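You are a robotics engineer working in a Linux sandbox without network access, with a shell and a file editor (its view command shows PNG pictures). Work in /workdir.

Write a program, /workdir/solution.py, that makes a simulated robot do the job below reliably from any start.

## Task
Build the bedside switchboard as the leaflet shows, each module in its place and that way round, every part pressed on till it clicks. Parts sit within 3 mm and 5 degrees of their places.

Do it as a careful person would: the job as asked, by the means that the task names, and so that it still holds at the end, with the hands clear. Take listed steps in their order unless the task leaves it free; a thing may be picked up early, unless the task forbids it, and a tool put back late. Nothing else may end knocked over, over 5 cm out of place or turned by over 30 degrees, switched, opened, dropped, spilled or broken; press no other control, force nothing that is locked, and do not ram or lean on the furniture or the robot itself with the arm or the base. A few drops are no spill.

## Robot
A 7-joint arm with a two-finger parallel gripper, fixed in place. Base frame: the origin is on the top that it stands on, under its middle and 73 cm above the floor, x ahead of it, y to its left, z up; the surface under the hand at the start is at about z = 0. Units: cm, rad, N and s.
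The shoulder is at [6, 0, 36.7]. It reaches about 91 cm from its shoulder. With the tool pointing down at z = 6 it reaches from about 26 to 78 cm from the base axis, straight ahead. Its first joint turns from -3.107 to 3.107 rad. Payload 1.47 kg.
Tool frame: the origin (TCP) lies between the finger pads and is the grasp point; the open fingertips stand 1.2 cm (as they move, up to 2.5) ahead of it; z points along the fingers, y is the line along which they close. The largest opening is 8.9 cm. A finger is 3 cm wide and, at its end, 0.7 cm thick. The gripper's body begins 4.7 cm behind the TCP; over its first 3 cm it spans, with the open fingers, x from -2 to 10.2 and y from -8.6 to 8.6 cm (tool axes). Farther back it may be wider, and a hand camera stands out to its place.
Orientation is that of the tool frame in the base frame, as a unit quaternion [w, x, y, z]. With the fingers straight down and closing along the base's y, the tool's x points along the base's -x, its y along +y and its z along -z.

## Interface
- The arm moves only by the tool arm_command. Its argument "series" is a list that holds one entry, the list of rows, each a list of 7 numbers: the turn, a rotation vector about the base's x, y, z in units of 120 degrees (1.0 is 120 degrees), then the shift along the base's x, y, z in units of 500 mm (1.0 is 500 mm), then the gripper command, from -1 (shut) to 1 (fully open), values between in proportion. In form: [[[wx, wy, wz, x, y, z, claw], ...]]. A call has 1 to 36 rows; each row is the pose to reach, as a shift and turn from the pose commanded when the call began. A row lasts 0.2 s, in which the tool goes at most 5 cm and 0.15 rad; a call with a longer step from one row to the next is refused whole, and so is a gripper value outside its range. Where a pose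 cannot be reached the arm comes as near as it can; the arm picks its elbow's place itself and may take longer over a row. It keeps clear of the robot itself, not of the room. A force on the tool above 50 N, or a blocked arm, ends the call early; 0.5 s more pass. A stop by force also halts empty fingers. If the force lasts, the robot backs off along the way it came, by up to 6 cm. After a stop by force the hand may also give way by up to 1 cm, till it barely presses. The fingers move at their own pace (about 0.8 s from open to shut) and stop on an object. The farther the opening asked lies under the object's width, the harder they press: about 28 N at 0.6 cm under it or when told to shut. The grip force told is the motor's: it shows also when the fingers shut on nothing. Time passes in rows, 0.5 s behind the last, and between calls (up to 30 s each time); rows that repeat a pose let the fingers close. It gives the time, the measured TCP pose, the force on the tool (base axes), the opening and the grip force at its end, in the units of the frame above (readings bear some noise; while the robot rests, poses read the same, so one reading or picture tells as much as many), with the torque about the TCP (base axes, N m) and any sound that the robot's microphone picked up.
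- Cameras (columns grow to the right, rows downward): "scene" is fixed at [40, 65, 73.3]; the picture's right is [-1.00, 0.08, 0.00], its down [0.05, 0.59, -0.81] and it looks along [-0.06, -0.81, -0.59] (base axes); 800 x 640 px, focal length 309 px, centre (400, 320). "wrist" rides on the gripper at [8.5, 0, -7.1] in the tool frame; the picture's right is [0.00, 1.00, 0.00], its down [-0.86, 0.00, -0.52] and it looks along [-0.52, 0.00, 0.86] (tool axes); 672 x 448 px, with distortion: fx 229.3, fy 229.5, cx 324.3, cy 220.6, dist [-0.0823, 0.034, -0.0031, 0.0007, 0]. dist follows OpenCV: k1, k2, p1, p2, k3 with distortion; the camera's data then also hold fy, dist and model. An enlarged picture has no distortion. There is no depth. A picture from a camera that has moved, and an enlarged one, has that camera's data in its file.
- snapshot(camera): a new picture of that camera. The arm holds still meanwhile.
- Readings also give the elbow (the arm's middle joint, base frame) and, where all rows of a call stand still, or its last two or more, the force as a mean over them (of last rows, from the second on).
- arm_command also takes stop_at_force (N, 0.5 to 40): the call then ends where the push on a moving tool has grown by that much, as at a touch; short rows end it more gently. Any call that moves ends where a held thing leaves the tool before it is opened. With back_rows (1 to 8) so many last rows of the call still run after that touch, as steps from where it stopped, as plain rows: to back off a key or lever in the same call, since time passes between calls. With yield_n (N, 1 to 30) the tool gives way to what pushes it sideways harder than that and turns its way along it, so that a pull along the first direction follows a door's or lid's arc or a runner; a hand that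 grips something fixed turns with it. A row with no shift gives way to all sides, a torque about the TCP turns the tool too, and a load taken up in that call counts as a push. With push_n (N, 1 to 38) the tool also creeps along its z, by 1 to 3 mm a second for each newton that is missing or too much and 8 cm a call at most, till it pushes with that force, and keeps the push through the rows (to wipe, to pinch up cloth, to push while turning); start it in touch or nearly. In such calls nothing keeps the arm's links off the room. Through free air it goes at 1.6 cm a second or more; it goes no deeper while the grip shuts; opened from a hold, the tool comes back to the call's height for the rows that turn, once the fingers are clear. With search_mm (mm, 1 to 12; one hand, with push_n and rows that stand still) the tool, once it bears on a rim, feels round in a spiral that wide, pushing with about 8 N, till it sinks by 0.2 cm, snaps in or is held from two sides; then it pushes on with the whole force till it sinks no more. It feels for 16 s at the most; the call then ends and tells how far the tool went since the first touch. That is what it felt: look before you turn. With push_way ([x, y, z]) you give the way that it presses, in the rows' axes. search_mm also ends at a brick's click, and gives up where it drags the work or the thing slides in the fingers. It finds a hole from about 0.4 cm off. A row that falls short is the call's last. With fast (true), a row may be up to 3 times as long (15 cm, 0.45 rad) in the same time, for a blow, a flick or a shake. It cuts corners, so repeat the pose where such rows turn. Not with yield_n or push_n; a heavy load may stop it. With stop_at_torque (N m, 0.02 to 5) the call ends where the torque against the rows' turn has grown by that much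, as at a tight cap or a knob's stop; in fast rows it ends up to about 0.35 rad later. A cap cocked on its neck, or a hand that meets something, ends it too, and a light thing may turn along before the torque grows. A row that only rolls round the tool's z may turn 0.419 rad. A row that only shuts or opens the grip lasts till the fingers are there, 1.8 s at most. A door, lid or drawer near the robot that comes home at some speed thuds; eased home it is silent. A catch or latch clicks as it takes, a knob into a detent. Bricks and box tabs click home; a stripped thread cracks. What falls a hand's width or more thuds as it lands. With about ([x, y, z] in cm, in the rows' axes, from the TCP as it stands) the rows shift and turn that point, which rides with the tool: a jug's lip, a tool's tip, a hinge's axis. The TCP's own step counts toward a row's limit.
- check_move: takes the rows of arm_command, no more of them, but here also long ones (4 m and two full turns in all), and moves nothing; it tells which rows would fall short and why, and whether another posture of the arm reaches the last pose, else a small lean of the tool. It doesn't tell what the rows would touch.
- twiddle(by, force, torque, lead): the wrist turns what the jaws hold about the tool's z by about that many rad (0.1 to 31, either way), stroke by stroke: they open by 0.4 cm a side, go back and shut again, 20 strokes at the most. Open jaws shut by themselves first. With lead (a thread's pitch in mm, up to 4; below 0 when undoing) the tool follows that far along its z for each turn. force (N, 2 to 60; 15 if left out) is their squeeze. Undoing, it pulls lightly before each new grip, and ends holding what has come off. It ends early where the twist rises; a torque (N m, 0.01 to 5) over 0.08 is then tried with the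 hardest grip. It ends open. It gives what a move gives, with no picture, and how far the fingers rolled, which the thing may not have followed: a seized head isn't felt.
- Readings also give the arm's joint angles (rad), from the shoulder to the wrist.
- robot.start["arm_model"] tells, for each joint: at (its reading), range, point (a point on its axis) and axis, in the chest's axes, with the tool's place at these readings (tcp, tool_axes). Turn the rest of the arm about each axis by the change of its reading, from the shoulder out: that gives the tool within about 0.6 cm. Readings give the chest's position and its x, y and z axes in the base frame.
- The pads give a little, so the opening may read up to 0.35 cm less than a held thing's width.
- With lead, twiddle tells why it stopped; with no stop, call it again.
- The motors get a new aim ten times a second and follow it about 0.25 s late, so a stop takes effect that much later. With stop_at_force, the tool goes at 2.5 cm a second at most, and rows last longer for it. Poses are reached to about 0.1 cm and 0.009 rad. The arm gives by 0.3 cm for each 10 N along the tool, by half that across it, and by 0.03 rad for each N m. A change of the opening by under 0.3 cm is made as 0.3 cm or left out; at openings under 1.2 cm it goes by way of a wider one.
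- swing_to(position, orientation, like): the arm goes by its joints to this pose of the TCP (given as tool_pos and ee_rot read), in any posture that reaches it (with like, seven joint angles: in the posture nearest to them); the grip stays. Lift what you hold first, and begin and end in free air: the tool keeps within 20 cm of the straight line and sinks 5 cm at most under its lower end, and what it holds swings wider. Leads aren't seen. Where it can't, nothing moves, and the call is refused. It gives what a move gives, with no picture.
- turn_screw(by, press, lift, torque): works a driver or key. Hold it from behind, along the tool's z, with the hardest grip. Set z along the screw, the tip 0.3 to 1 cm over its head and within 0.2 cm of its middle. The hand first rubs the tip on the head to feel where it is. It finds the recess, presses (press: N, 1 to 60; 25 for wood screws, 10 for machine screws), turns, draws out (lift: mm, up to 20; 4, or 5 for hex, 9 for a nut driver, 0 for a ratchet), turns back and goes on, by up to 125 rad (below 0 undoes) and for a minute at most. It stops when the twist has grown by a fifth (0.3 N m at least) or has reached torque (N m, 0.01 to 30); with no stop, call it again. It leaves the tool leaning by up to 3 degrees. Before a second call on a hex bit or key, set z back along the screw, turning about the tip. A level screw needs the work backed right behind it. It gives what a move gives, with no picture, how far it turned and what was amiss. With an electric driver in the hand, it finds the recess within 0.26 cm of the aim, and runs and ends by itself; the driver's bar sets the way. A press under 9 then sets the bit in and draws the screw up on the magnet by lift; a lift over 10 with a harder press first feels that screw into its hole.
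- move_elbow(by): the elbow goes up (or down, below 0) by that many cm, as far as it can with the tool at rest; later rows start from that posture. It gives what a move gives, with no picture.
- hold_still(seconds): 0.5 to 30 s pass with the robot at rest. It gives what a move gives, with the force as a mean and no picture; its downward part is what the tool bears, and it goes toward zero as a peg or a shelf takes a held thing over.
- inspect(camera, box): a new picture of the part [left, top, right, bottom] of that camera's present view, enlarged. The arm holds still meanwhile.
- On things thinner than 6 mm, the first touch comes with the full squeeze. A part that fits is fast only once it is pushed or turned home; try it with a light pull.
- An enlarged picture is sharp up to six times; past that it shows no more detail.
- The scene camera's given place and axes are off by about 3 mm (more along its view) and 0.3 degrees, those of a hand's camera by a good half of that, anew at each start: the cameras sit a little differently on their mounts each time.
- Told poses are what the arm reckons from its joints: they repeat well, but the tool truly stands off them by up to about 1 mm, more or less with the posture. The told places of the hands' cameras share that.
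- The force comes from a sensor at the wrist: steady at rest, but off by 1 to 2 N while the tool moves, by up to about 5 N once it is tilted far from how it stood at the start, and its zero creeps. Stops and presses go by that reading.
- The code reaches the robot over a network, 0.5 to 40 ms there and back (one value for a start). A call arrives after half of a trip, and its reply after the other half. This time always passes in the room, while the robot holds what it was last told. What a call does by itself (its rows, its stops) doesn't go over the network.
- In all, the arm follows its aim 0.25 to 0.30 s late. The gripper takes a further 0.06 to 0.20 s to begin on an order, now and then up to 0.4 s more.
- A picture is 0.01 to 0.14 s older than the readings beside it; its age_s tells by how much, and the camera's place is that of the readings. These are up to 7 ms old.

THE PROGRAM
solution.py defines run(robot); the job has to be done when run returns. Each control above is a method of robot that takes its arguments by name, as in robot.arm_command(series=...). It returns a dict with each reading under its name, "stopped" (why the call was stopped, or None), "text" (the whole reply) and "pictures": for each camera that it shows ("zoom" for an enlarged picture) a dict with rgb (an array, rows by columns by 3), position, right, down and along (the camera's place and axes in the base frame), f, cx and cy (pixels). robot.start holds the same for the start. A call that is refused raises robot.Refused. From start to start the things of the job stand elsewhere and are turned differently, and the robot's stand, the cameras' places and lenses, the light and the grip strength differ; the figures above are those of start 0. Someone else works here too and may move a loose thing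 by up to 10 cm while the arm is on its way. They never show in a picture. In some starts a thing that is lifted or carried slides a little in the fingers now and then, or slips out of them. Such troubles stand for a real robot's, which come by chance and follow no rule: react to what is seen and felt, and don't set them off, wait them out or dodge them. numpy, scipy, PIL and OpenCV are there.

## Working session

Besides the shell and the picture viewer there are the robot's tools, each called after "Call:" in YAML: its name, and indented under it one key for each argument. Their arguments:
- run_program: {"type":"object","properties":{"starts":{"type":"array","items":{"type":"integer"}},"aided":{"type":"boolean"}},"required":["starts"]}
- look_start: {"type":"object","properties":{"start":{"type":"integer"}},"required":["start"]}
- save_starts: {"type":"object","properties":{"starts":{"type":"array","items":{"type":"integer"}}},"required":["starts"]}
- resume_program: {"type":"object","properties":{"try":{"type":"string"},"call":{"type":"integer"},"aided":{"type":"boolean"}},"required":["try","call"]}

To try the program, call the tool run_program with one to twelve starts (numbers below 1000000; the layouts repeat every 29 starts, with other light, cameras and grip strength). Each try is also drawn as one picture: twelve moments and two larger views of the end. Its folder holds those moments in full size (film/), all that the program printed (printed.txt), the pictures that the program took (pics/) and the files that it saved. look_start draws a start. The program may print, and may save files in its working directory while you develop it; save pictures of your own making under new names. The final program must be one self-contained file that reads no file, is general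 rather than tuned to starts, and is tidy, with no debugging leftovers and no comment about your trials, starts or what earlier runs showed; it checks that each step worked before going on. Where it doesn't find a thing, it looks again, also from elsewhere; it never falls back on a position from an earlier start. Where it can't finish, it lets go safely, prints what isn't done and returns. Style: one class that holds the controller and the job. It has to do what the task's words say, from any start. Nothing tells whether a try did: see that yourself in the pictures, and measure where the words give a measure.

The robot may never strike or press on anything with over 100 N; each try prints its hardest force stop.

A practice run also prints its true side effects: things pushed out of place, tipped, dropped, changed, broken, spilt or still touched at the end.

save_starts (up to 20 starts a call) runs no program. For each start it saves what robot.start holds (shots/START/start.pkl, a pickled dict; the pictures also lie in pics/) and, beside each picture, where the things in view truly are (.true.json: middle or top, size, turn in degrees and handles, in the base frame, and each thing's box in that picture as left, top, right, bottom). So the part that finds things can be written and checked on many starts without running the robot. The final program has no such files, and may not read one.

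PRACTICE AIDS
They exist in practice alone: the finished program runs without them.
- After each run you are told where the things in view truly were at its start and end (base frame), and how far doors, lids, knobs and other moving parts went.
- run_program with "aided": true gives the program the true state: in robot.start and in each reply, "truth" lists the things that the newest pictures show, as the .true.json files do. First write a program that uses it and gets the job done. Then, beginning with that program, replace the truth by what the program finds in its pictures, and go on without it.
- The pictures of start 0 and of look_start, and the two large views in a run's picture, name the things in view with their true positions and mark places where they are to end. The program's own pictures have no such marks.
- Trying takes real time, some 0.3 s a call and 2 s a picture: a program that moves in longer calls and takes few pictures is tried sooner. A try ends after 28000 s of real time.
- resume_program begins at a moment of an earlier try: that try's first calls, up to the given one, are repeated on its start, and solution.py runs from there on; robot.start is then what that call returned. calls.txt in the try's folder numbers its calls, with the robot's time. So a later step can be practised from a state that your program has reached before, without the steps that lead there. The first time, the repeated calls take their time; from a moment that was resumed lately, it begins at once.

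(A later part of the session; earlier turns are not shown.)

```bash
cd /workdir; cat src/10_geom.py src/15_parts.py
```

```text
"""Builds the bedside switchboard: grid frame, eleven modules, cover plate and two knobs.

Lengths are in cm and angles in rad. A pose is a 4 x 4 matrix. A block is a box given as five
rows: its middle, its three axes and its half sizes. Most functions take whole batches of them.
"""
from contextlib import suppress
from functools import cache
from types import SimpleNamespace

import cv2
import numpy as np
from scipy import ndimage
from scipy.optimize import linear_sum_assignment
from scipy.sparse.csgraph import dijkstra
from scipy.spatial.transform import Rotation

# ---------------------------------------------------------------------------------- geometry

X, Y, Z = np.eye(3)


def unit(v):
    return v / np.maximum(np.linalg.norm(v, axis=-1, keepdims=True), 1e-9)


def turn(vector):
    """The pose that turns by a rotation vector."""
    vector = np.asarray(vector, float)
    T = np.tile(np.eye(4), vector.shape[:-1] + (1, 1))
    T[..., :3, :3] = Rotation.from_rotvec(vector.reshape(-1, 3)).as_matrix().reshape(vector.shape + (3,))
    return T


def spin(axis, angle):
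    return turn(np.multiply.outer(angle, axis))


def shift(vector):
    vector = np.asarray(vector, float)
    T = np.tile(np.eye(4), vector.shape[:-1] + (1, 1))
    T[..., :3, 3] = vector
    return T


def inverse(T):
    back = np.zeros_like(T)
    back[..., :3, :3] = np.swapaxes(T[..., :3, :3], -1, -2)
    back[..., :3, 3] = -(T[..., None, :3, 3] @ T[..., :3, :3])[..., 0, :]
    back[..., 3, 3] = 1
    return back


def rotation_vector(T):
    return Rotation.from_matrix(T[..., :3, :3].reshape(-1, 3, 3)).as_rotvec().reshape(T.shape[:-2] + (3,))


def carry(T, points):
    """Points (n, 3) as the poses T carry them."""
    return np.asarray(points, float) @ np.swapaxes(T[..., :3, :3], -1, -2) + T[..., None, :3, 3]


def at(T, point):
    return T[..., :3, :3] @ np.asarray(point, float) + T[..., :3, 3]


def heading(T):
    return np.arctan2(T[..., 1, 0], T[..., 0, 0])


def wrapped(angle):
    return (angle + np.pi) % (2 * np.pi) - np.pi


def lattice(*axes):
    return np.stack(np.meshgrid(*axes, indexing="ij"), -1).reshape(-1, len(axes)).astype(float)


def blocks(*spans):
    """Blocks from spans (x0, x1, y0, y1, z0, z1)."""
    s = np.array(spans, float).reshape(-1, 3, 2)
    axes = np.tile(np.eye(3), (len(s), 1, 1))
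    return np.concatenate([s.mean(2)[:, None], axes, np.abs(s[:, None, :, 1] - s[:, None, :, 0]) / 2], 1)


def placed(T, B):
    """Blocks (n, 5, 3) as the poses T carry them."""
    out = B @ np.swapaxes(T[..., None, :3, :3], -1, -2)
    out[..., 0, :] += T[..., None, :3, 3]
    out[..., 4, :] = B[:, 4]
    return out


def grown(B, by):
    B = B.copy()
    B[..., 4, :] += by
    return B


def corners(B):
    signs = lattice([-1, 1], [-1, 1], [-1, 1])
    return (B[:, None, 0] + (signs * B[:, None, 4]) @ B[:, 1:4]).reshape(-1, 3)


def in_blocks(points, B):
    """Points (..., 3) in the frame of each block: (..., n, 3)."""
    flat = B[:, 1:4].reshape(-1, 3)
    return (points @ flat.T).reshape(points.shape[:-1] + (len(B), 3)) - (B[:, 1:4] @ B[:, 0, :, None])[..., 0]


def distance(points, B):
    """Signed distance of points (..., 3) from each block: (..., n)."""
    over = np.abs(in_blocks(points, B)) - B[:, 4]
    return np.linalg.norm(np.maximum(over, 0), axis=-1) + np.minimum(over.max(-1), 0)


def separation(A, B):
    """The widest gap between pairs of blocks along any separating axis; below 0 they overlap."""
    R = A[:, 1:4] @ B[:, 1:4].transpose(0, 2, 1)
    t = (A[:, 1:4] @ (B[:, 0] - A[:, 0])[..., None])[..., 0]
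    a, b, Q = A[:, 4], B[:, 4], np.abs(R)
    by_a = np.abs(t) - a - (Q @ b[..., None])[..., 0]
    by_b = np.abs((t[:, None] @ R)[:, 0]) - b - (a[:, None] @ Q)[:, 0]
    i, j = [1, 2, 0], [2, 0, 1]
    by_edges = (np.abs(t[:, j, None] * R[:, i] - t[:, i, None] * R[:, j]) - a[:, i, None] * Q[:, j]
                - a[:, j, None] * Q[:, i] - b[:, None, i] * Q[:, :, j] - b[:, None, j] * Q[:, :, i] - 1e-4)
    by_edges = by_edges / np.sqrt(np.maximum(1 - R * R, 1e-6))
    return np.concatenate([by_a, by_b, by_edges.reshape(-1, 9)], 1).max(1)


def clearance(T, moving, fixed, limit=3.0):
    """For each pose, the gap between the blocks it carries and the fixed ones, up to a limit."""
    T = T.reshape(-1, 4, 4)
    gap = np.full(len(T), float(limit))
    radius = np.linalg.norm(moving[:, 4], axis=1)
    if len(T):
        reach = (np.linalg.norm(moving[:, 0], axis=1) + radius).max() + limit
        middle = T[:, :3, 3].mean(0)
        fixed = fixed[distance(middle, fixed) < reach + np.linalg.norm(T[:, :3, 3] - middle, axis=1).max()]
    if len(T) and len(fixed):
        A = placed(T, moving)
        n, m, k = np.nonzero(distance(A[:, :, 0], fixed) < radius[:, None] + limit)
        np.minimum.at(gap, n, separation(A[n, m], fixed[k]))
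    return gap


def hidden(points, eye, B):
    """Which points a block hides from the eye."""
    if not len(B):
        return np.zeros(points.shape[:-1], bool)
    start = in_blocks(points, B)
    way = in_blocks(np.asarray(eye, float), B) - start
    way[np.abs(way) < 1e-9] = 1e-9
    a, b = (-B[:, 4] - start) / way, (B[:, 4] - start) / way
    return (np.minimum(np.maximum(a, b).min(-1), 1) > np.maximum(np.minimum(a, b).max(-1), 0)).any(-1)


# ---------------------------------------------------------------------------------- the robot

LINKS = np.array([[6, 0, 36.7], [0, 0, 0], [0, 0, 29.3], [5.25, 0, 0], [-7.75, 0, 34.25],
                  [0, 0, 0], [-7.6, 0, 9.7], [0, 0, 15.0]])
SHOULDER = LINKS[0]
LOW = np.array([-2.6, -0.95, -1.3, 0.44, -2.4, -1.2, -3.0])
HIGH = np.array([2.6, 1.9, 1.3, 3.13, 2.4, 2.3, 3.0])
DOWN = np.diag([-1.0, 1, -1, 1])
CAMERA = np.array([[0, -0.8564, -0.5164, 8.5], [1, 0, 0, 0], [0, -0.5164, 0.8564, -7.1], [0, 0, 0, 1]])
WIDEST, CRAMPED = 8.88, 2.9
POLE = blocks((-14, -7, 13, 20, 10, 110))
STAND = np.concatenate([
    blocks((-13.8, 14.05, -13.7, 21.6, 6.6, 10.3), (-1, 12.4, -6.4, 6.4, 10, 11.5), (1, 11, -5, 5, 10, 30), (0, 12, -7, 7, 27, 43)),
    POLE, placed(spin(Z, np.arange(4) * np.pi / 4), blocks((-12.6, 12.6, -5.2, 5.2, 0, 7)))[:, 0]])
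KEEP_OUT = placed(shift(6 * X) @ spin(Z, np.arange(4) * np.pi / 4), blocks((-8.3, 8.3, -3.45, 3.45, 10, 43)))[:, 0]


def lead(opening):
    """How far the fingertips stand ahead of the TCP."""
    return float(np.interp(opening, [0, 0.8, 2.2, 4.4, 6.7, 8.9], [2.45, 2.52, 2.53, 2.39, 1.99, 1.27]))


def fingers(opening, shut=None):
    """Both fingers and their links; with shut, all that the pads sweep between the two openings."""
    shut = opening if shut is None else shut
    y, tip = opening / 2, lead(opening)
    one = [(-1.52, 1.52, shut / 2, y + 0.7, tip - 4.3, max(tip, lead(shut))),
           (-0.9, 0.9, y, y + 1.45, tip - 4.5, tip - 0.95), (-1.5, 1.5, y, y + 1.9, tip - 5.6, tip - 3.9),
           (-1.1, 1.1, y, y + 3.6, tip - 8, tip - 5.2), (-0.9, 0.9, y, 6.1 + 0.6 * y, -9, tip - 6.3)]
    return blocks(*one, *[(a, b, -c, -d, e, f) for a, b, c, d, e, f in one])


HAND = np.concatenate([
    blocks((-2.4, 3.1, -5.3, 5.3, -8.4, -4.7), (-3.9, 3.9, -5.3, 5.3, -19.5, -8.4), (-5.8, -3, -2.8, 2.8, -12.3, -8.2)),
    placed(CAMERA, blocks((-1.6, 1.6, -1.5, 1.5, -3.0, 0.0), (-0.7, 0.7, -1, 7.5, -3.2, -1.0)))])


def hand(opening, shut=None):
    return np.concatenate([fingers(opening, shut), HAND])


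def arm(q):
    """For joint angles (n, 7): the tool's poses, and a point on each joint's axis and that axis."""
    x, y, z = (np.tile(v, (len(q), 1)) for v in (X, Y, Z))
    p, points, axes = 0, [], []
    for i, link in enumerate(LINKS):
        p = p + x * link[0] + y * link[1] + z * link[2]
        if i == 7:
            break
        c, s = np.cos(q[:, i, None]), np.sin(q[:, i, None])
        points.append(p)
        axes.append(y if i % 2 else z)
        x, y, z = (c * x - s * z, y, s * x + c * z) if i % 2 else (c * x + s * y, c * y - s * x, z)
    T = shift(p)
    T[:, :3, :3] = np.stack([-x, -y, z], 2)
    return T, np.stack(points, 1), np.stack(axes, 1)


def settle_joints(T, q, rounds=18):
    """Joint angles for the poses T, sought from q on, and whether they reach them."""
    q = np.clip(q, LOW, HIGH)
    ease = np.array([1, 1, 0.25, 1, 1, 1, 1])
    for k in range(rounds + 1):
        now, points, axes = arm(q)
        error = np.concatenate([(T - now)[:, :3, 3] / 25, rotation_vector(T @ inverse(now))], 1)
        if k == rounds:
            break
        J = np.concatenate([np.cross(axes, now[:, None, :3, 3] - points) / 25, axes], 2)
        pull = (J @ error[..., None])[..., 0]
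        free = ease * ~(((q <= LOW) & (pull < 0)) | ((q >= HIGH) & (pull > 0)))
        J = J * free[..., None]
        damping = 2e-5 + 0.05 * (error ** 2).sum(1)[:, None, None]
        step = free * (J @ np.linalg.solve(J.transpose(0, 2, 1) @ J + damping * np.eye(6), error[..., None]))[..., 0]
        q = np.clip(q + step / np.maximum(1, np.abs(step).max(1, keepdims=True) / 0.5), LOW, HIGH)
    return q, np.linalg.norm(error, axis=1) < 2e-3


def posture_guess(T, flipped):
    """Joint angles with the elbow up that come near the poses T, the wrist flipped or not."""
    q = np.zeros((len(T), 7))
    behind = at(T, [0, 0, -24.7]) - SHOULDER
    wrist = behind - 7.6 * unit(behind * [1, 1, 0])
    upper, fore = np.hypot(5.25, 29.3), np.hypot(7.75, 34.25)
    for _ in range(3):
        out, far = np.hypot(wrist[:, 0], wrist[:, 1]), np.clip(np.linalg.norm(wrist, axis=1), 14, 64.6)
        q[:, 0] = np.arctan2(wrist[:, 1], wrist[:, 0])
        q[:, 1] = np.arctan2(out, wrist[:, 2]) - np.arccos((upper ** 2 + far ** 2 - fore ** 2) / (2 * upper * far)) - 0.177
        q[:, 3] = np.arccos((far ** 2 - upper ** 2 - fore ** 2) / (2 * upper * fore)) + 0.4
        forearm = spin(Z, q[:, 0]) @ spin(Y, q[:, 1] + q[:, 3])
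        M = forearm.transpose(0, 2, 1)[:, :3, :3] @ (T[:, :3, :3] * [-1, -1, 1])
        sign = -1 if flipped else 1
        q[:, 4] = np.arctan2(sign * M[:, 1, 2], sign * M[:, 0, 2])
        q[:, 5] = sign * np.arccos(np.clip(M[:, 2, 2], -1, 1))
        q[:, 6] = np.arctan2(sign * M[:, 2, 1], -sign * M[:, 2, 0])
        wrist = 0.3 * wrist + 0.7 * (behind + 7.6 * (T @ spin(Z, np.pi - q[:, 6]))[:, :3, 0])
    return q


def hand_clearance(T, moving, fixed, limit=3.0):
    """The gap to the blocks and the stand. The zone that the robot keeps clear round its column is a margin in itself."""
    return np.minimum(clearance(T, moving, np.concatenate([STAND, fixed]), limit), 8 * clearance(T, moving, KEEP_OUT, limit / 8))


def arm_clearance(q, fixed):
    """The gap between the arm's links, taken as balls, and the blocks."""
    _, points, axes = arm(q)
    elbow, wrist = points[:, 3], points[:, 5]
    balls = [(0.5 * (points[:, 1] + elbow), 8), (elbow, 9), (wrist - 28 * axes[:, 4], 6), (wrist - 19 * axes[:, 4], 5.5),
             (wrist - 9 * axes[:, 4], 5.5), (wrist, 6), (points[:, 6] - 8 * axes[:, 6], 5), (points[:, 6], 4)]
    middles, radii = np.stack([b[0] for b in balls], 1), np.array([b[1] for b in balls])
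    gap = np.minimum((distance(middles, fixed).min(2) - radii).min(1), distance(elbow, POLE)[:, 0] - 4.5)
    return np.minimum(gap, (distance(middles[:, 3:], STAND).min(2) - radii[3:]).min(1))


def awkwardness(q):
    """A cost for postures near the joints' limits, with the elbow near the pole or with the wrist twisted."""
    room = np.minimum(q - LOW, HIGH - q)
    twist = 0.25 * np.abs(q[:, 4]) + 0.8 * np.abs(q[:, 2]) + 2 * np.clip(0.4 - q[:, 5], 0, 0.5)
    return (np.maximum(0, 0.3 - room) * 4).sum(1) + twist + 0.3 * np.maximum(0, 11.5 - distance(arm(q)[1][:, 3], POLE)[:, 0])


def postures(T, fixed, near):
    """The best posture for each pose and its cost, which is infinite where there is none."""
    q, cost = np.zeros((len(T), 7)), np.full(len(T), np.inf)
    sought = np.flatnonzero(np.linalg.norm(at(T, [0, 0, -24.7]) - SHOULDER, axis=1) < 72.5)
    if len(sought):
        both = np.concatenate([T[sought]] * 2)
        found, reached = settle_joints(both, np.concatenate([posture_guess(T[sought], f) for f in (False, True)]))
        price = awkwardness(found)
        price[~reached | (price > CRAMPED) | (arm_clearance(found, fixed) < 1.0)] = np.inf
        price += 0.35 * np.abs(found - near).max(1)
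        best = price.reshape(2, -1).argmin(0) * len(sought) + np.arange(len(sought))
        q[sought], cost[sought] = found[best], price[best]
    return q, cost


def sweep(start, end):
    """The postures that a swing passes through."""
    return np.linspace(start, end, int(np.abs(end - start).max() / 0.035) + 2)


def shortest_way(stops, passable):
    """The stops on a short way from the first posture to the second, or None. Legs are tested only when needed."""
    lengths = np.linalg.norm((stops[:, None] - stops) * [1.5, 1.5, 1, 1, 0.6, 0.6, 0.4], axis=2)
    costs, proven = 0.7 + lengths + 0.15 * lengths ** 2, set()
    for _ in range(costs.size):
        before, way = dijkstra(costs, indices=1, return_predecessors=True)[1], [0]
        if before[0] < 0:
            break
        for _ in stops:
            way += [before[way[-1]]] if way[-1] != 1 else []
        for leg in set(zip(way, way[1:])) - proven:
            if not passable(*stops[list(leg)]):
                costs[leg] = costs[leg[::-1]] = np.inf
                break
            proven.add(leg)
        else:
            return stops[way[1:]]
    return None


def route(start, goal, moving, fixed):
    """Postures to swing through from start to goal, clear of the fixed blocks, or None."""
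    def gaps(q):
        return np.minimum(hand_clearance(arm(q)[0], moving, fixed), arm_clearance(q, fixed) + 1)

    def free(q):
        away = np.linalg.norm(arm(q)[0][:, None, :3, 3] - places, axis=2)
        return gaps(q) > np.minimum(2.3, (spare + 0.1 * away).min(1))

    ends = np.array([start, goal])
    places, spare = arm(ends)[0][:, :3, 3], gaps(ends) - 0.25
    if free(sweep(start, goal)).all():
        return [goal]
    bases = np.linspace(start, goal, 5)
    T = arm(bases)[0]
    inward = (42 - np.linalg.norm(T[:, :2, 3], axis=1, keepdims=True)) * unit(T[:, :3, 3] * [1, 1, 0])
    moves = [-7 * T[:, :3, 2]] + [up * Z + draw * inward for up, draw in ((6, 0), (11, 0.3), (15, 0.75), (21, 1))]
    raised = settle_joints((shift(moves) @ T).reshape(-1, 4, 4), np.tile(bases, (len(moves), 1)), 8)[0]
    chance = np.random.default_rng(0)
    for spread in (0, 0.6, 1, 1.5):
        strays = raised + chance.normal(0, spread * np.array([0.25, 0.2, 0, 0.25, 0.35, 0.35, 0.35]), raised.shape)
        stops = np.clip(np.concatenate([raised[-10:], strays]) if spread else raised, LOW, HIGH)
        way = shortest_way(np.concatenate([ends, stops[free(stops)]]), lambda a, b: free(sweep(a, b)).all())
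        if way is not None:
            return way
    return None


# ---------------------------------------------------------------------------------- the things

BOARD_TOP = 1.7
ROOM = blocks((-200, 200, -200, 200, -20, 0), (-41, 41, -14, 18, 0, BOARD_TOP), (-200, 200, 42, 70, 0, 200),
              (61, 90, -200, 200, 0, 200), (-200, 200, 22.5, 45, 53, 200), (-200, 200, 31, 45, 45, 53), (-52, -34, 22.5, 36, 0, 5.5))
NOT_PARTS = blocks((-10, 10, -7.5, 7.5, 1.7, 6.5), (-53, -33, 21, 36, 0, 3))
LEANING = spin(X, 1.103)
UNKNOWN_LEAFLET = placed(shift(18.3 * Y) @ LEANING, blocks((-30, 30, 0, 30, -12, 0)))
UNKNOWN_ROOM = np.concatenate([
    blocks((-200, 200, -200, 200, -20, 12)),
    placed(spin(Z, np.linspace(-1.6, 1.6, 9)), blocks((50, 90, -90, 90, 45, 200), (52, 90, -90, 90, 0, 22))).reshape(-1, 5, 3)])


def outline(ring, z, up, bevel=0.0, step=0.4, bright=0):
    """Marks along a level edge, whose ring runs anticlockwise round the solid.

    A mark is its place, the two faces' normals, and three numbers: its bevel, whether it also shows
    where both faces are in view, and whether the level face is the brighter side.
    """
    marks = []
    for a, b in zip(ring, np.roll(ring, -1, 0)):
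        count = max(1, round(np.linalg.norm(b - a) / step))
        outward = unit(np.array([b[1] - a[1], a[0] - b[0], 0]))
        marks += [[[*(a + s * (b - a)), z], outward, up * Z, [bevel, 1, bright]] for s in np.linspace(0, 1, count + 2)[1:-1]]
    return np.array(marks)


def uprights(ring, heights, bevel=0.0, crease=1):
    """Marks along the upright edges of a prism."""
    sides = np.roll(ring, -1, 0) - ring
    outward = unit(np.column_stack([sides[:, 1], -sides[:, 0], np.zeros(len(ring))]))
    return np.array([[[*ring[i], z], outward[i - 1], outward[i], [bevel, crease, 0]] for i in range(len(ring)) for z in heights])


def oblong(x, y, middle=(0, 0)):
    return np.array([[-x, -y], [x, -y], [x, y], [-x, y]]) + middle


def circle(radius, count):
    angle = np.arange(count) * 2 * np.pi / count
    return radius * np.column_stack([np.cos(angle), np.sin(angle)])


def shape(solid, *marks):
    return SimpleNamespace(blocks=solid, marks=np.concatenate(marks))


def module(half, *tops):
    """A module, with its origin under the middle of its body."""
    body, cap = oblong(half - 0.1, 2.0), oblong(half, 2.25)
    solid = blocks((0.1 - half, half - 0.1, -2, 2, 0, 2.2), (-half, half, -2.25, 2.25, 2.2, 3.3), *tops)
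    return shape(solid, outline(body, 0, -1, 0.2), uprights(body, np.linspace(0.45, 1.9, 5)),
                 outline(cap, 2.2, -1), outline(cap, 3.3, 1, 0.1), uprights(cap, [2.45, 2.7, 2.95]))


PITCH, ROW = 2.3, 3.5
SLOTS = [(x * PITCH, ROW, 1.04) for x in np.arange(6) - 2.5] + [(-2 * PITCH, -ROW, 2.19)] + \
        [(x * PITCH, -ROW, 1.04) for x in np.arange(4) - 0.5]
ORDER = ["indicator", "switch", "switch", "switch", "dimmer", "fan", "socket", "red", "switch", "charger", "blank"]
NARROW, PLATES = set(ORDER) - {"socket"}, ("grid", "cover")
ROCKER, SHAFT = (-0.87, 0.87, -1.9, 1.9, 3.3, 3.6), (-0.3, 0.3, -0.3, 0.3, 3.3, 4.3)
GRID_RIM = np.array([[-10, -7.5], [10, -7.5], [10, 7.5], [-8.25, 7.5], [-8.25, 5.75], [-10, 5.75]])
SHAPES = {
    "case": shape(blocks((-10, 10, -7.5, -7.2, 0, 4.8), (-10, 10, 7.2, 7.5, 0, 4.8), (-10, -9.7, -7.5, 7.5, 0, 4.8),
                         (9.7, 10, -7.5, 7.5, 0, 4.8), (-10, -8.45, 5.95, 7.5, 0, 5.6), (-8, 8, 0, 8.9, 0, 1.3),
                         (-11.4, 11.4, -6, 6, 0, 1.3)),
                  outline(oblong(10, 7.5), 4.8, 1, step=0.6, bright=1), uprights(oblong(10, 7.5), np.linspace(1, 4.2, 6)),
                  outline(oblong(0.775, 0.775, (-9.225, 6.725)), 5.6, 1)),
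    "grid": shape(blocks((-10, 10, -7.5, 7.5, 0, 1.4)), outline(GRID_RIM, 1.4, 1, step=0.6),
                  *[outline(oblong(half, 2.05, (x, y))[::-1], 1.4, 1, step=0.7) for x, y, half in SLOTS]),
    "cover": shape(blocks((-10.45, 10.45, -7.95, 7.95, 0, 1.6)), outline(oblong(10.45, 7.95), 1.6, 1, step=0.6),
                   *[outline(oblong(7, 2.35, (0, y))[::-1], 1.6, 1, step=0.6) for y in (-ROW, ROW)]),
    "knob": shape(blocks((-0.9, 0.9, -0.9, 0.9, 0, 1.5)), outline(circle(0.93, 20), 0, -1),
                  outline(circle(0.93, 20), 1.5, 1, 0.15), uprights(circle(0.93, 20), np.linspace(0.2, 1.2, 5), crease=0)),
    "leaflet": shape(blocks((-21.4, 21.4, 0, 30.2, -12, 0.5)), outline(oblong(21, 14.85, (0, 14.85)), 0, 1, step=0.5, bright=1)),
    "socket": module(2.25), "charger": module(1.1), "blank": module(1.1), "switch": module(1.1, ROCKER),
    "red": module(1.1, ROCKER), "dimmer": module(1.1, SHAFT), "fan": module(1.1, SHAFT),
    "indicator": module(1.1, (-0.7, 0.7, -1.6, 1.6, 3.3, 3.5))}


def new_part(kind, pose, match=1.0):
    """A thing of the job, with how well it matched the pictures, and how often it has been put down and pressed.

    Its step is its cap's tones less its body's, and top the tones of its face.
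    """
    return SimpleNamespace(kind=kind, pose=pose, match=match, moves=0, tries=0, step=None, top=None)


def look_of(kind):
    """The kind whose outline a part is sought by."""
    return "blank" if kind in NARROW else kind


def middle_of(kind):
    solid = corners(SHAPES[kind].blocks[:2])
    return (solid.min(0) + solid.max(0)) / 2


def solid_of(part):
    return placed(part.pose, SHAPES[part.kind].blocks)
```

```bash
cd /workdir; cat src/20_vision.py
```

```text
# ---------------------------------------------------------------------------------- seeing

TONES = np.array([[1 / 3, 1, 0], [1 / 3, -1, 1], [1 / 3, 0, -1]], np.float32)
CONTRAST = np.array([1, 2, 2], np.float32)
LEVEL = (1, 1, 0.001, 0.0003, 0.0003, 0.3)
SURE = 0.64


def view_of(picture, mount, in_front):
    """A picture with its camera. Its tones are brightness, red over green and green over blue, as logs."""
    told = np.eye(4)
    told[:3] = np.column_stack([picture[key] for key in ("right", "down", "along", "position")])
    tones = np.log(cv2.GaussianBlur(picture["rgb"].astype(np.float32), (0, 0), 0.8) + 8) @ TONES
    return SimpleNamespace(told=told, pose=told @ mount, f=picture["f"], tones=tones, in_front=in_front,
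                           centre=np.array([picture["cx"], picture["cy"]]) - 0.5)


def project(view, points):
    """The points' pixels, and whether they lie in the picture."""
    rays = (points - view.pose[:3, 3]) @ view.pose[:3, :3]
    pixels = rays[..., :2] / np.maximum(rays[..., 2:], 0.5) * view.f + view.centre
    return pixels, (rays[..., 2] > 2) & (pixels > 2).all(-1) & (pixels < np.array(view.tones.shape[1::-1]) - 3).all(-1)


def sample(image, pixels):
    flat = pixels.reshape(-1, 2).astype(np.float32)
    padded = np.concatenate([flat, np.zeros((512 - len(flat) % 512, 2), np.float32)]).reshape(-1, 512, 2)
    values = cv2.remap(image, padded, None, cv2.INTER_LINEAR, borderMode=cv2.BORDER_REPLICATE)
    return values.reshape((-1,) + image.shape[2:])[:len(flat)].reshape(pixels.shape[:-1] + image.shape[2:])


def in_sight(view, points, others):
    """The points' pixels, and whether neither the hand nor other blocks hide them."""
    pixels, seen = project(view, points)
    if seen.any():
        eye, middle = view.pose[:3, 3], points[seen].mean(0)
        spread = np.linalg.norm(points[seen] - middle, axis=1).max()
        screens = np.concatenate([view.in_front, others])
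        share = np.linspace(0, 1, 25)[:, None]
        near = distance(middle + share * (eye - middle), screens) < (1 - share) * spread + np.linalg.norm(eye - middle) / 48
        seen[seen] = ~hidden(points[seen], eye, screens[near.any(0)])
    return pixels, seen


def edges_in_view(form, T, view, others):
    """The places and directions of the shape's edge marks that the camera sees, and which have a bright side."""
    place, first, second, extra = form.marks.transpose(1, 0, 2)
    eye = at(inverse(T), view.pose[:3, 3])
    a, b = ((eye - place) * first).sum(1), ((eye - place) * second).sum(1)
    both = (a > 0) & (b > 0)
    shown = ((a > 0) != (b > 0)) | (both & (extra[:, 1] > 0))
    if len(form.blocks) > 1:
        shown[shown] = ~hidden((place + 0.02 * (first + second))[shown], eye, form.blocks)
    share = np.where(both, 0.5, (a > 0) != (a + b > 0))[:, None]
    points = carry(T, (place - extra[:, :1] * (share * second + (1 - share) * first))[shown])
    seen = in_sight(view, points, others)[1]
    return points[seen], unit(np.cross(first, second))[shown][seen] @ T[:3, :3].T, extra[shown][seen, 2:] > 0


def edge_equations(form, T, views, others, reach):
    """Normal equations that draw the shape (first six) and the camera's mount (last six) onto the pictures' edges.

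    Also gives the share of the marks that lie on an edge already.
    """
    H, g, hits, count = np.zeros((12, 12)), np.zeros(12), 0, 1e-9
    for view in views:
        points, ways, bright = edges_in_view(form, T, view, others)
        if len(points) < 8:
            continue
        R = view.pose[:3, :3]
        rays, pixels = (points - view.pose[:3, 3]) @ R, project(view, points)[0]
        along = unit(project(view, points + 0.01 * ways)[0] - pixels)
        across = along[:, ::-1] * [1, -1]
        grain = np.median(rays[:, 2]) / view.f
        pace = max(1.0, reach / grain / 14)
        last = int(max(reach / grain / pace, 2)) + 2
        offsets = np.arange(-last, last + 1) * pace
        strip = pixels[:, None, None] + across[:, None, None] * offsets[:, None, None] \
            + along[:, None, None] * (np.linspace(-0.12, 0.12, 5)[:, None] / grain)
        profile = sample(view.tones, strip).mean(2) * CONTRAST
        slope = np.linalg.norm(profile[:, 2:] - profile[:, :-2], axis=2)
        inner = slope[:, 1:-1]
        peak = (inner >= slope[:, :-2]) & (inner >= slope[:, 2:]) & ~(bright & (profile[:, 3:-1, 0] > profile[:, 1:-3, 0]))
        best = (peak * inner / (inner + 0.3) * np.exp(-(offsets[2:-2] / offsets[-2]) ** 2)).argmax(1)
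        rows = np.arange(len(best))
        left, top, right = slope[rows, best], slope[rows, best + 1], slope[rows, best + 2]
        error = (offsets[best + 2] + 0.5 * pace * (left - right) / np.minimum(left - 2 * top + right, -1e-6)) * grain
        clear = np.clip((top - 0.03) / 0.07, 0, 1) * peak[rows, best]
        noise = np.hypot(0.7 * grain, 0.025)
        weight = clear / (1 + (error / max(noise, reach / 2.5)) ** 2) ** 2 / noise ** 2 / 4
        normal = np.column_stack([across, -(across * rays[:, :2]).sum(1) / rays[:, 2]])
        J = np.hstack([normal @ R.T, np.cross(points - T[:3, 3], normal @ R.T), -normal, -np.cross(rays, normal)])
        H += J.T @ (J * weight[:, None])
        g += J.T @ (weight * error)
        hits += (clear * np.exp(-0.5 * (error / (1.5 * noise)) ** 2)).sum()
        count += len(points)
    return H, g, hits / max(count, 25)


def nudged(T, change):
    """The pose shifted, and turned about its own origin."""
    out = turn(change[3:]) @ T
    out[:3, 3] = T[:3, 3] + change[:3]
    return out


def fit(form, T, views, others, reaches=(0.5, 0.35, 0.25, 0.15, 0.1), slack=(1, 1, 1, 0.3, 0.3, 0.3), axes=np.eye(3)):
    """The pose near T at which the shape's edges lie on the pictures', and how well they do.

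    The slack tells how far off T may be, in shift along and turn about the axes.
    """
    both = np.kron(np.eye(2), axes)
    prior, start, match = both @ np.diag(1 / np.square(slack)) @ both.T, T, 0
    for reach in reaches:
        H, g, match = edge_equations(form, T, views, others, reach)
        gone = np.concatenate([(T - start)[:3, 3], rotation_vector(T @ inverse(start))])
        T = nudged(T, np.linalg.solve(H[:6, :6] + prior, g[:6] - prior @ gone))
    return T, match


def calibrate(parts, views):
    """How the camera truly sits on its mount, from large parts seen in several views. Corrects views and parts."""
    mount, nothing = np.eye(4), blocks()
    prior = np.diag(1 / np.square([0.15, 0.15, 0.2, 0.004, 0.004, 0.004])) * 10
    for reach in (0.4, 0.3, 0.2, 0.15, 0.12, 0.1):
        A, b = prior.copy(), -prior @ np.concatenate([mount[:3, 3], rotation_vector(mount)])
        systems = [edge_equations(SHAPES[part.kind], part.pose, views, nothing, reach)[:2] for part in parts]
        for H, g in systems:
            link = np.linalg.solve(H[:6, :6] + np.eye(6), H[:6, 6:]).T
            A += H[6:, 6:] - link @ H[:6, 6:]
            b += g[6:] - link @ g[:6]
        change = np.linalg.solve(A, b)
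        mount = mount @ shift(change[:3]) @ turn(change[3:])
        for part, (H, g) in zip(parts, systems):
            part.pose = nudged(part.pose, np.linalg.solve(H[:6, :6] + np.eye(6), g[:6] - H[:6, 6:] @ change))
        for view in views:
            view.pose = view.told @ mount
    return mount


def tones_at(points, views, others):
    """The tones that each view shows at the points; not a number where it doesn't see them."""
    tones = np.full((len(views),) + points.shape, np.nan)
    for row, view in zip(tones, views):
        pixels, seen = in_sight(view, points, others)
        row[seen] = sample(view.tones, pixels[seen])
    return tones


def usual(tones):
    """The median of the tones that were seen, or None."""
    tones = tones.reshape(-1, 3)
    tones = tones[np.isfinite(tones[:, 0])]
    return np.median(tones, 0) if len(tones) else None


def flat_guesses(form, floor, views, frame, span, count=4):
    """Scores and poses, up to half a turn, at which a shape that is level in a frame matches the pictures best."""
    cell, size = 0.35, 38
    xs, ys = np.arange(span[0], span[1], cell), np.arange(span[2], span[3], cell)
    marks = form.marks[form.marks[:, 2, 2] > 0.5]
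    marks = marks[marks[:, 0, 2] == marks[0, 0, 2]]
    points = carry(frame, lattice(xs, ys, [floor + marks[0, 0, 2]])).reshape(len(xs), len(ys), 3)
    field, seen = np.zeros((len(xs), len(ys), 2), np.float32), np.full((len(xs), len(ys), 1), 0.5, np.float32)
    for view in views:
        pixels, inside = project(view, points)
        dx, dy = np.gradient(sample(cv2.blur(view.tones, (3, 3)), pixels) * CONTRAST, axis=(0, 1))
        lines = np.stack([(dx * dx - dy * dy).sum(2), (2 * dx * dy).sum(2)], 2)
        field += inside[..., None] * lines / ((dx * dx + dy * dy).sum(2, keepdims=True) + 0.006)
        seen += inside[..., None]
    field = cv2.copyMakeBorder(cv2.GaussianBlur(field / seen, (0, 0), 0.6), *[size] * 4, cv2.BORDER_CONSTANT)
    yaws, scores = np.arange(0, np.pi, np.pi / 72), []
    for yaw in yaws:
        i, j = np.rint(carry(spin(Z, yaw), marks[:, 0])[:, :2] / cell + size).astype(int).T
        angle = 2 * (np.arctan2(marks[:, 1, 1], marks[:, 1, 0]) + yaw)
        template = np.zeros((2 * size + 1, 2 * size + 1, 2), np.float32)
        template[i, j] = np.column_stack([np.cos(angle), np.sin(angle)])
        scores.append(cv2.matchTemplate(field, template, cv2.TM_CCORR))
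    score, yaw, guesses = np.max(scores, 0), yaws[np.argmax(scores, 0)], []
    for _ in range(count):
        i, j = np.unravel_index(score.argmax(), score.shape)
        guesses.append((score[i, j], frame @ shift([xs[i], ys[j], floor]) @ spin(Z, yaw[i, j])))
        score[max(i - 3, 0):i + 4, max(j - 3, 0):j + 4] = -np.inf
    return guesses


def find_case(views, span, count):
    """The case's pose, or None: a rim with a bright floor inside, darker all round, and a red post in a corner."""
    form, nothing, best = SHAPES["case"], blocks(), (0.3, None)
    for _, guess in flat_guesses(form, BOARD_TOP, views, np.eye(4), span, count):
        for T in (guess, guess @ spin(Z, np.pi)):
            T, match = fit(form, T, views, nothing, (0.8, 0.5, 0.4, 0.3), (1, 1, 0.02, 0.002, 0.002, 0.1))
            spots = lattice([-6, 0, 6], [-4, 0, 4], [4.8]), lattice([-13, 13], [-6, 0, 6], [0]), np.array([[-9.2, 6.7, 5.6]])
            inside, outside, post = [usual(tones_at(carry(T, points), views, nothing)) for points in spots]
            if all(tone is not None for tone in (inside, outside, post)) and match > best[0] and post[1] - inside[1] > 0.4 \
                    and inside[0] - inside[2] > outside[0] - outside[2] + 0.3:
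                best = match, T
    return best[1]


def find_leaflet(views, site):
    """The room that the leaflet takes up in the site; if it isn't made out, all that it might."""
    form, board = SHAPES["leaflet"], placed(site, ROOM[1:2])
    T, match = max((fit(form, T, views, board, (0.8, 0.6, 0.4, 0.3, 0.2), (1, 1, 0.01, 0.002, 0.002, 0.04))
                    for T in site @ shift(lattice(np.arange(-12, 12, 0.8), [19.4, 20.4], [0])) @ LEANING), key=lambda found: found[1])
    return placed(inverse(site) @ T, form.blocks) if match > 0.35 else UNKNOWN_LEAFLET


def leaning_frames(site, work):
    """Frames whose floors touch the work from above and at a slant from all sides."""
    points = carry(inverse(site), corners(work))
    about, slant = np.vstack([[0, 0], lattice(np.arange(16) * np.pi / 8, np.arange(1, 8) * 0.11)]).T
    turns = spin(Z, about) @ spin(Y, slant) @ spin(Z, -about)
    heights = turns[:, :3, 2] @ points.T
    touching = heights > heights.max(1, keepdims=True) - 0.1
    return site @ shift(touching @ points / touching.sum(1, keepdims=True)) @ turns


def find_plate(kind, views, site, span, work):
    """The grid or the cover as a part, or None. It may lie on the ground, on the work or against it."""
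    form, best = SHAPES[kind], new_part(kind, None, 0.45)
    near_work = span[0] < 15 and span[1] > -15
    on_ground = [(floor, site, span) for floor in (0.3, 3.2)]
    on_work = [(floor, site, (-9, 9, -9, 9)) for floor in (6, 7, 8)] \
        + [(-0.4, frame, (-13, 13, -13, 13)) for frame in leaning_frames(site, work)]
    for planes in ([(BOARD_TOP, site, span)], on_ground, on_work if near_work else []):
        guesses = [guess for floor, frame, area in planes for guess in flat_guesses(form, floor, views, frame, area, 3)]
        for _, guess in sorted(guesses, key=lambda found: -found[0])[:6]:
            for T in (guess, guess @ spin(Z, np.pi))[:2 if kind == "grid" else 1]:
                T, match = fit(form, T, views, blocks(), (0.8, 0.6, 0.4, 0.3, 0.2, 0.15))
                best = new_part(kind, T, match) if match > best.match else best
        if best.match > 0.62:
            break
    return None if best.pose is None else best


def ramp(values, low, high):
    return np.clip((values - low) / (high - low), 0, 1)


def standing_out(view, white, known):
    """For each pixel: how unlike the brown board and table it is, how dark, and whether it misses the known blocks."""
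    light, red, yellow = np.moveaxis(view.tones - white.astype(np.float32), 2, 0)
    brown = light[::4, ::4][(red + yellow)[::4, ::4] > 0.18]
    light = light - (np.percentile(brown, 60) if brown.size else -0.7)
    unlike = np.maximum.reduce([ramp(red + yellow, 0.18, 0.11), ramp(yellow - 1.6 * red, 0.04, 0.075), ramp(red, 0.35, 0.45)])
    height, width = light.shape
    pixels = lattice(np.arange(3, height, 7), np.arange(3, width, 7))[:, ::-1]
    ends = carry(view.pose, 150 * np.column_stack([(pixels - view.centre) / view.f, np.ones(len(pixels))]))
    free = ~hidden(ends, view.pose[:3, 3], np.concatenate([known, view.in_front])).reshape(len(range(3, height, 7)), -1)
    free = cv2.resize(free.astype(np.float32), (width, height)) > 0.9
    return np.dstack([unlike, ramp(light, -0.25, -0.6) * ramp(red, 0.4, 0.3), free]).astype(np.float32)


CELL, KERNEL, STRAY = 0.4, 8, 3


def carve(views, white, site, span, known):
    """Cells of the span: their places, how surely something fills them, and how dark that is."""
    axes = [np.arange(low, high, CELL) for low, high in np.reshape(span, (3, 2))]
    cells = lattice(*axes)
    above = (cells[:, 2] > ground(cells)) & (cells[:, 2] < 6.5)
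    points = carry(site, cells[above]).astype(np.float32)
    least, sums, count = np.ones(len(points)), np.zeros((len(points), 2)), np.zeros(len(points))
    for view in views:
        pixels, inside = project(view, points)
        values = sample(standing_out(view, white, known), pixels[inside])
        inside[inside] = telling = values[:, 2] > 0.5
        least[inside] = np.minimum(least[inside], values[telling, 0])
        sums[inside] += values[telling, :2]
        count[inside] += 1
    mean = sums / np.maximum(count, 1)[:, None]
    filled = (0.55 * least + 0.45 * mean[:, 0]) * np.minimum(count / 2, 1)
    carved, size = np.zeros((2, len(cells)), np.float32), [len(axis) for axis in axes]
    carved[:, above] = filled, filled * mean[:, 1]
    return cells.reshape(size + [3]), carved.reshape([2] + size)


@cache
def templates(kind):
    """A small part's turns about its middle, for each the weights of the cells round it, and how unlikely it is."""
    if kind == "knob":
        angles = np.concatenate([[[0, 0, 0]], lattice(np.arange(8) * np.pi / 8, [0], [np.pi / 2])])
    else:
        angles = np.concatenate([lattice(np.arange(12) * np.pi / 12, [0, -0.3, 0.3, -0.65, 0.65], np.arange(16) * np.pi / 8),
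                                 lattice(np.arange(24) * np.pi / 12, [np.pi / 2], [0])])
    turns = spin(Z, angles[:, 0]) @ spin(X, angles[:, 1]) @ spin(Y, angles[:, 2]) @ shift(-middle_of(kind))
    cells, solid = lattice(*[np.arange(-KERNEL, KERNEL + 1) * CELL] * 3), SHAPES[kind].blocks[:2]
    weights = np.zeros((len(turns), 2, len(cells)), np.float32)
    for weight, T in zip(weights, turns):
        depth = distance(carry(inverse(T), cells), solid)
        inside = ramp(depth, 0.2, -0.2)
        beside = ramp(depth.min(1), 0, 0.4) * ramp(depth.min(1), 1.1, 0.7) * ramp(cells[:, 2], 1.0, 0.0)
        weight[0] = inside.max(1) - 0.8 * beside
        weight[1] = inside @ ([-1] if kind == "knob" else [0.25, -0.4])
        weight /= np.sqrt(inside.max(1).sum())
    leaning = np.abs(np.sin(2 * angles[:, 1:])).sum(1) > 0.1
    return turns, weights.reshape(len(turns), -1) / np.sqrt(inside.max(1).sum()), leaning


def ground(points):
    """The height of the board or table under points of the site."""
    return BOARD_TOP * (np.abs(points[..., :2] - ROOM[1, 0, :2]) < ROOM[1, 4, :2]).all(-1)


def settled(kind, T, site):
    """The pose in which a part comes to lie flat on the ground from the pose T."""
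    if kind == "knob":
        T, ups = T @ spin(Z, np.arctan2(T[2, 1], T[2, 0])), np.array([Z, -Z, X])
    else:
        ups = unit(np.array([Z, -Z, X + 0.045 * Z, 0.045 * Z - X, Y + 0.11 * Z, 0.11 * Z - Y]))
    up, middle = T[:3, :3] @ ups[(ups @ T[2, :3]).argmax()], at(T, middle_of(kind))
    flat = shift(middle) @ turn(unit(np.cross(up, Z)) * np.arccos(min(up[2], 1))) @ shift(-middle) @ T
    points = carry(inverse(site), corners(placed(flat, SHAPES[kind].blocks)))
    return shift((ground(points) - points[:, 2]).max() * Z) @ flat


def rested(kind, T, site):
    """The pose T made to lie flat on the ground, if it nearly does."""
    flat = settled(kind, T, site)
    floor = ground(carry(inverse(site), corners(placed(flat, SHAPES[kind].blocks))))
    leeway = 0.25 if kind == "knob" or floor.min() == floor.max() else 0.08
    near = np.linalg.norm(at(flat - T, middle_of(kind))) < 0.3 and kind not in PLATES
    turned = flat[:3, 2] @ T[:3, 2] if kind == "knob" else flat[2, :3] @ T[2, :3]
    return flat if near and turned > np.cos(leeway) else T


def small_guesses(kind, cells, patch, count):
    """The poses in the site at which a part rests on the ground and suits the carved patch best, and their scores.

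    The cells are the places that its middle may take.
    """
    turns, weights, leaning = templates(kind)
    windows = np.lib.stride_tricks.sliding_window_view(patch, (2,) + (2 * KERNEL + 1,) * 3).reshape(-1, weights.shape[1])
    scores = (weights @ windows.T).reshape(len(turns), -1, cells.shape[2])
    places = cells[:, :, 0].reshape(-1, 3)
    points = carry(turns, corners(SHAPES[kind].blocks))[:, None] + places[:, None]
    floor = ground(points)
    rise = (floor - points[..., 2]).max(2)
    level = np.clip(np.rint(rise / CELL).astype(int), 0, cells.shape[2] - 1)
    scores = np.take_along_axis(scores, level[..., None], 2)[..., 0] - (floor.min(2) == floor.max(2)) * leaning[:, None]
    i, j = np.unravel_index(np.argsort(-scores, None)[:count], scores.shape)
    return shift(places[j] + rise[i, j, None] * Z) @ turns[i], scores[i, j]


def rough_match(form, poses, views, floor=-1):
    """For many poses at once: how far the shape's edges above a floor run along the pictures' edges, within a few mm."""
    place, first, second, extra = form.marks[::2].astype(np.float32).transpose(1, 0, 2)
    poses = poses.astype(np.float32)
    points, ways = carry(poses, place), unit(np.cross(first, second)) @ poses[:, :3, :3].transpose(0, 2, 1)
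    total, count = np.zeros(len(poses)), np.ones(len(poses))
    for view in views:
        pixels, inside = project(view, points)
        if inside.mean() < 0.5:
            continue
        low, high = pixels[inside].min(0).astype(int), pixels[inside].max(0).astype(int) + 3
        tones = view.tones[low[1]:high[1], low[0]:high[0]] * CONTRAST
        dx, dy = (cv2.Sobel(tones, -1, *order, scale=0.25) for order in ((1, 0), (0, 1)))
        lines = np.dstack([(dy * dy - dx * dx).sum(2), -2 * (dx * dy).sum(2)]) / ((dx * dx + dy * dy).sum(2, keepdims=True) + 0.004)
        blur = 0.13 * view.f / np.linalg.norm(view.pose[:3, 3] - poses[0, :3, 3])
        field = sample(cv2.GaussianBlur(lines, (0, 0), blur), pixels - low)
        sight = (inverse(poses) @ view.pose[:, 3])[:, None, :3] - place
        a, b = (sight * first).sum(2) > 0, (sight * second).sum(2) > 0
        shown = inside & (points[..., 2] > floor) & ((a != b) | (a & b & (extra[:, 1] > 0)))
        u, v = np.moveaxis(unit(project(view, points + 0.1 * ways)[0] - pixels), 2, 0)
        total += (shown * (field[..., 0] * (u * u - v * v) + field[..., 1] * 2 * u * v)).sum(1)
        count += shown.sum(1)
    return total / count


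def best_fit(kind, poses, scores, views, others, tries, floor=-1):
    """Fits a part from the most promising of many rough poses on; gives the best pose and its match."""
    form, middles, fits = SHAPES[kind], at(poses, middle_of(kind)), []
    scores = scores + np.concatenate([rough_match(form, some, views, floor) for some in np.array_split(poses, len(poses) // 5000 + 1)])
    for _ in range(tries):
        best = scores.argmax()
        fits.append(fit(form, poses[best], views, others, (0.45, 0.3, 0.25, 0.2, 0.15, 0.1)))
        alike = (poses[:, :3, 2] @ poses[best, :3, 2] > 0.92) & (np.abs(poses[:, :3, 1] @ poses[best, :3, 1]) > 0.92)
        scores[alike & (np.linalg.norm(middles - middles[best], axis=1) < 0.7)] = -np.inf
    return fit(form, max(fits, key=lambda found: found[1])[0], views, others, (0.4, 0.3, 0.2, 0.15, 0.1, 0.1))


STEPS = {"switch": (1.03, 0.02, 0.03), "indicator": (1.03, 0.02, 0.03), "blank": (0.95, 0.07, 0.19), "dimmer": (0.62, 0, -0.01),
         "fan": (0.38, -0.27, -0.35), "red": (0.17, 1.0, 0.1), "charger": (-0.15, 0.02, 0.03)}


def face_tones(T, points, normal, views, others):
    """For each view that faces them, the tones at points of one face of a part; else not a number."""
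    points, normal = carry(T, points), T[:3, :3] @ normal
    tones = tones_at(points, views, others)
    tones[[unit(view.pose[:3, 3] - points[0]) @ normal < 0.25 for view in views]] = np.nan
    return tones


def study(part, views, others):
    """Notes a part's colours, and turns its pose the right way round where its outline doesn't tell."""
    def face(xs, ys, zs, normal, T=part.pose):
        return face_tones(T, lattice(xs, ys, zs), normal, views, others).mean(1)

    def hole(z, normal):
        points = np.concatenate([np.column_stack([circle(0.62, 8), np.full(8, z)]), lattice(*[[-0.22, 0, 0.22]] * 2, [z])])
        tones = face_tones(part.pose, points, normal, views, others)
        return usual(np.median(tones[:, :8], 1) - tones[:, 8:].min(1))

    def sides(x, y, zs):
        return np.array([face([s * x], [-1.4, -0.5, 0.5, 1.4], zs, s * X) for s in (-1, 1)]
                        + [face([-0.62, 0.62], [s * y], zs, s * Y) for s in (-1, 1)])

    if part.kind == "knob":
        if sum(s * (end[0] - 0.42) for end, s in ((hole(1.5, Z), 1), (hole(0, -Z), -1)) if end is not None) > 0:
            part.pose = part.pose @ shift(1.5 * Z) @ spin(Y, np.pi)
    elif part.kind == "grid":
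        turns = part.pose @ spin(Z, np.array([0, np.pi]))
        gaps = [[usual(np.abs(face([x], [y], [1.4], Z, T) - face([0.7 * x], [0], [1.4], Z, T)))
                 for x, y in ((-9.2, 6.7), (-4.6, -2.8), (-4.6, -4.2))] for T in turns]
        if sum(b @ CONTRAST - a @ CONTRAST for a, b in zip(*gaps) if a is not None and b is not None) > 0:
            part.pose = turns[1]
    elif part.kind == "socket":
        turns = part.pose @ spin(Z, np.arange(4) * np.pi / 2)
        holes = [usual(face([0], [1.18], [3.3], Z, T) + 2 * face([-0.95, 0.95], [-0.85], [3.3], Z, T)) for T in turns]
        part.pose = turns[np.argmin([np.inf if tone is None else tone[0] for tone in holes])]
    elif part.kind != "cover":
        step = usual(sides(1.1, 2.25, [2.75]) - sides(1.0, 2.0, [0.6, 1.4]))
        top = usual(face([-0.3, 0.3], [-1.1, 1.1], [3.4], Z))
        if step is not None:
            part.step = step if part.step is None else (part.step + step) / 2
        part.top = part.top if top is None else top


def identify(parts, kinds, white):
    """Gives each narrow module the one of the kinds that its colours suit best."""
    costs = np.zeros((len(parts), len(kinds)))
    for (i, j), _ in np.ndenumerate(costs):
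        part, kind = parts[i], kinds[j]
        if part.step is not None:
            costs[i, j] = np.linalg.norm((part.step - STEPS[kind]) * [1, 2, 2.5])
        if part.top is not None:
            costs[i, j] += 0.5 * (((part.top - white)[1:].min() > 0.33 and kind != "red") != (kind == "indicator"))
    for i, j in zip(*linear_sum_assignment(costs)):
        parts[i].kind = kinds[j]


def find_small(views, white, site, span, known, wanted, least):
    """The modules and knobs in a span of the site that match at least so well. All narrow modules are called blank."""
    margin = (KERNEL + STRAY) * CELL
    span = np.concatenate([np.add(span, [-margin, margin] * 2), [0.6 - KERNEL * CELL, 4.3 + KERNEL * CELL]])
    cells, carved = carve(views, white, site, span, grown(known, 0.2))
    found, reach = [], KERNEL + STRAY
    tried = np.pad(np.zeros(np.subtract(cells.shape[:2], 2 * reach), bool), reach, constant_values=True)
    for _ in range(3 * len(wanted) + 6):
        mass = (carved[0] * (cells[..., 2] < ground(cells) + 2.2)).sum(2) * CELL
        promise = (ndimage.gaussian_filter(mass, 1.6) - 0.8 * ndimage.gaussian_filter(mass, 6)) * ~tried
        promise += 0.5 * ndimage.gaussian_filter(mass, 3.5) * ~tried
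        i, j = np.unravel_index(promise.argmax(), promise.shape)
        sure = [part.kind for part in found if part.match > SURE]
        if promise[i, j] < 0.2 or len(sure) == len(wanted):
            break
        close = slice(i - reach, i + reach + 1), slice(j - reach, j + reach + 1)
        middles = cells[close][KERNEL:-KERNEL, KERNEL:-KERNEL, KERNEL:-KERNEL]
        near = [view for view in views if project(view, at(site, middles.mean((0, 1, 2))))[1]]
        others = np.concatenate([known] + [solid_of(part) for part in found])
        best = new_part(None, None, least)
        for kind, count, tries in (("blank", 900, 3), ("socket", 500, 2), ("knob", 150, 2)):
            if sure.count(kind) < wanted.count(kind):
                guesses, scores = small_guesses(kind, middles, carved[(slice(None), *close)], count)
                if scores[0] > 0.15:
                    T, match = best_fit(kind, site @ guesses, 0.3 * scores, near, grown(others, -0.15), tries)
                    best = new_part(kind, T, match) if match > best.match else best
        if best.kind:
            found.append(best)
            carved[(slice(None), *close)] *= distance(carry(site, cells[close]), solid_of(best)).min(-1) > 0.7
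        tried[i - 3:i + 4, j - 3:j + 4] = True
    found.sort(key=lambda part: -part.match)
    return [part for kind in sorted(set(wanted)) for part in [one for one in found if one.kind == kind][:wanted.count(kind)]]


def newly_there(before, after, site):
    """The middle of what has come to lie on the work between two like pictures of it, or None."""
    xs, ys = np.arange(-10.5, 10.5, 0.1), np.arange(-8, 8, 0.1)
    points = carry(site, lattice(xs, ys, [8])).reshape(len(xs), len(ys), 3)
    change = np.subtract(*[sample(view.tones, project(view, points)[0]) for view in (before, after)])
    change = np.linalg.norm((change - np.median(change, (0, 1))) * CONTRAST, axis=2)
    patches = ndimage.label(ndimage.binary_closing(ndimage.binary_opening(change > 0.22, np.ones((4, 4))), np.ones((7, 7))))[0]
    sizes = np.bincount(patches.ravel(), minlength=2)[1:]
    if sizes.max() < 90:
        return None
    middle = points[patches == sizes.argmax() + 1].mean(0)
    sight = after.pose[:3, 3] - middle
    return middle + sight / sight[2]


def guesses_on_work(kind, middle, work, holes):
    """Poses in which a small part lies on the work near a place or dips into its holes, and how likely they are.

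    All this is in the grid's frame.
    """
    def below(B):
        return (np.abs(in_blocks(level, B)[..., :2]) < B[:, 4, :2]).all(-1)

    level = lattice(*[np.arange(-60, 61) * 0.1] * 2, [0]) + middle
    heights = np.where(below(work) & ~below(holes).any(1, keepdims=True), work[:, 0, 2] + work[:, 4, 2], -3.9).max(1)
    turns, _, leaning = templates(look_of(kind))
    tilt, lean = lattice(np.arange(-8, 9), np.arange(-6, 7)).T * np.pi / 18
    turns = np.concatenate([turns, spin(X, tilt) @ spin(Y, lean) @ shift(-middle_of(kind))])
    leaning = np.concatenate([leaning, np.full(len(tilt), 10)])
    rims = lattice(*[np.linspace(-1, 1, 23)] * 3)
    rims = rims[(np.abs(rims) == 1).sum(1) > 1]
    points = carry(turns, np.concatenate([block[0] + rims * (block[4] - 0.17) for block in SHAPES[kind].blocks]))
    cells, offsets = np.rint(points[..., :2] / 0.1 + 60).astype(int) @ [121, 1], lattice(*[np.arange(-6, 7) * 0.3] * 2, [0])
    rise = np.array([(heights[cells + round(offset @ [1210, 10, 0])] - points[..., 2]).max(1) for offset in offsets])
    poses, scores = [], []
    for stuck in (0.1, 0.6, 1.1, 1.6):
        dips = rise + stuck + points[..., 2].min(1) < 1.1
        i, j = np.nonzero((dips | ((leaning < 10) & (stuck < 0.5))) & (rise > -1))
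        poses.append(shift(offsets[i] + middle * [1, 1, 0] + (rise[i, j, None] + stuck) * Z) @ turns[j])
        scores.append(-0.015 * (offsets[i] ** 2).sum(1) - 0.03 * (leaning[j] > 0) * ~dips[i, j] - 0.02 * stuck)
    return np.concatenate(poses), np.concatenate(scores)
```

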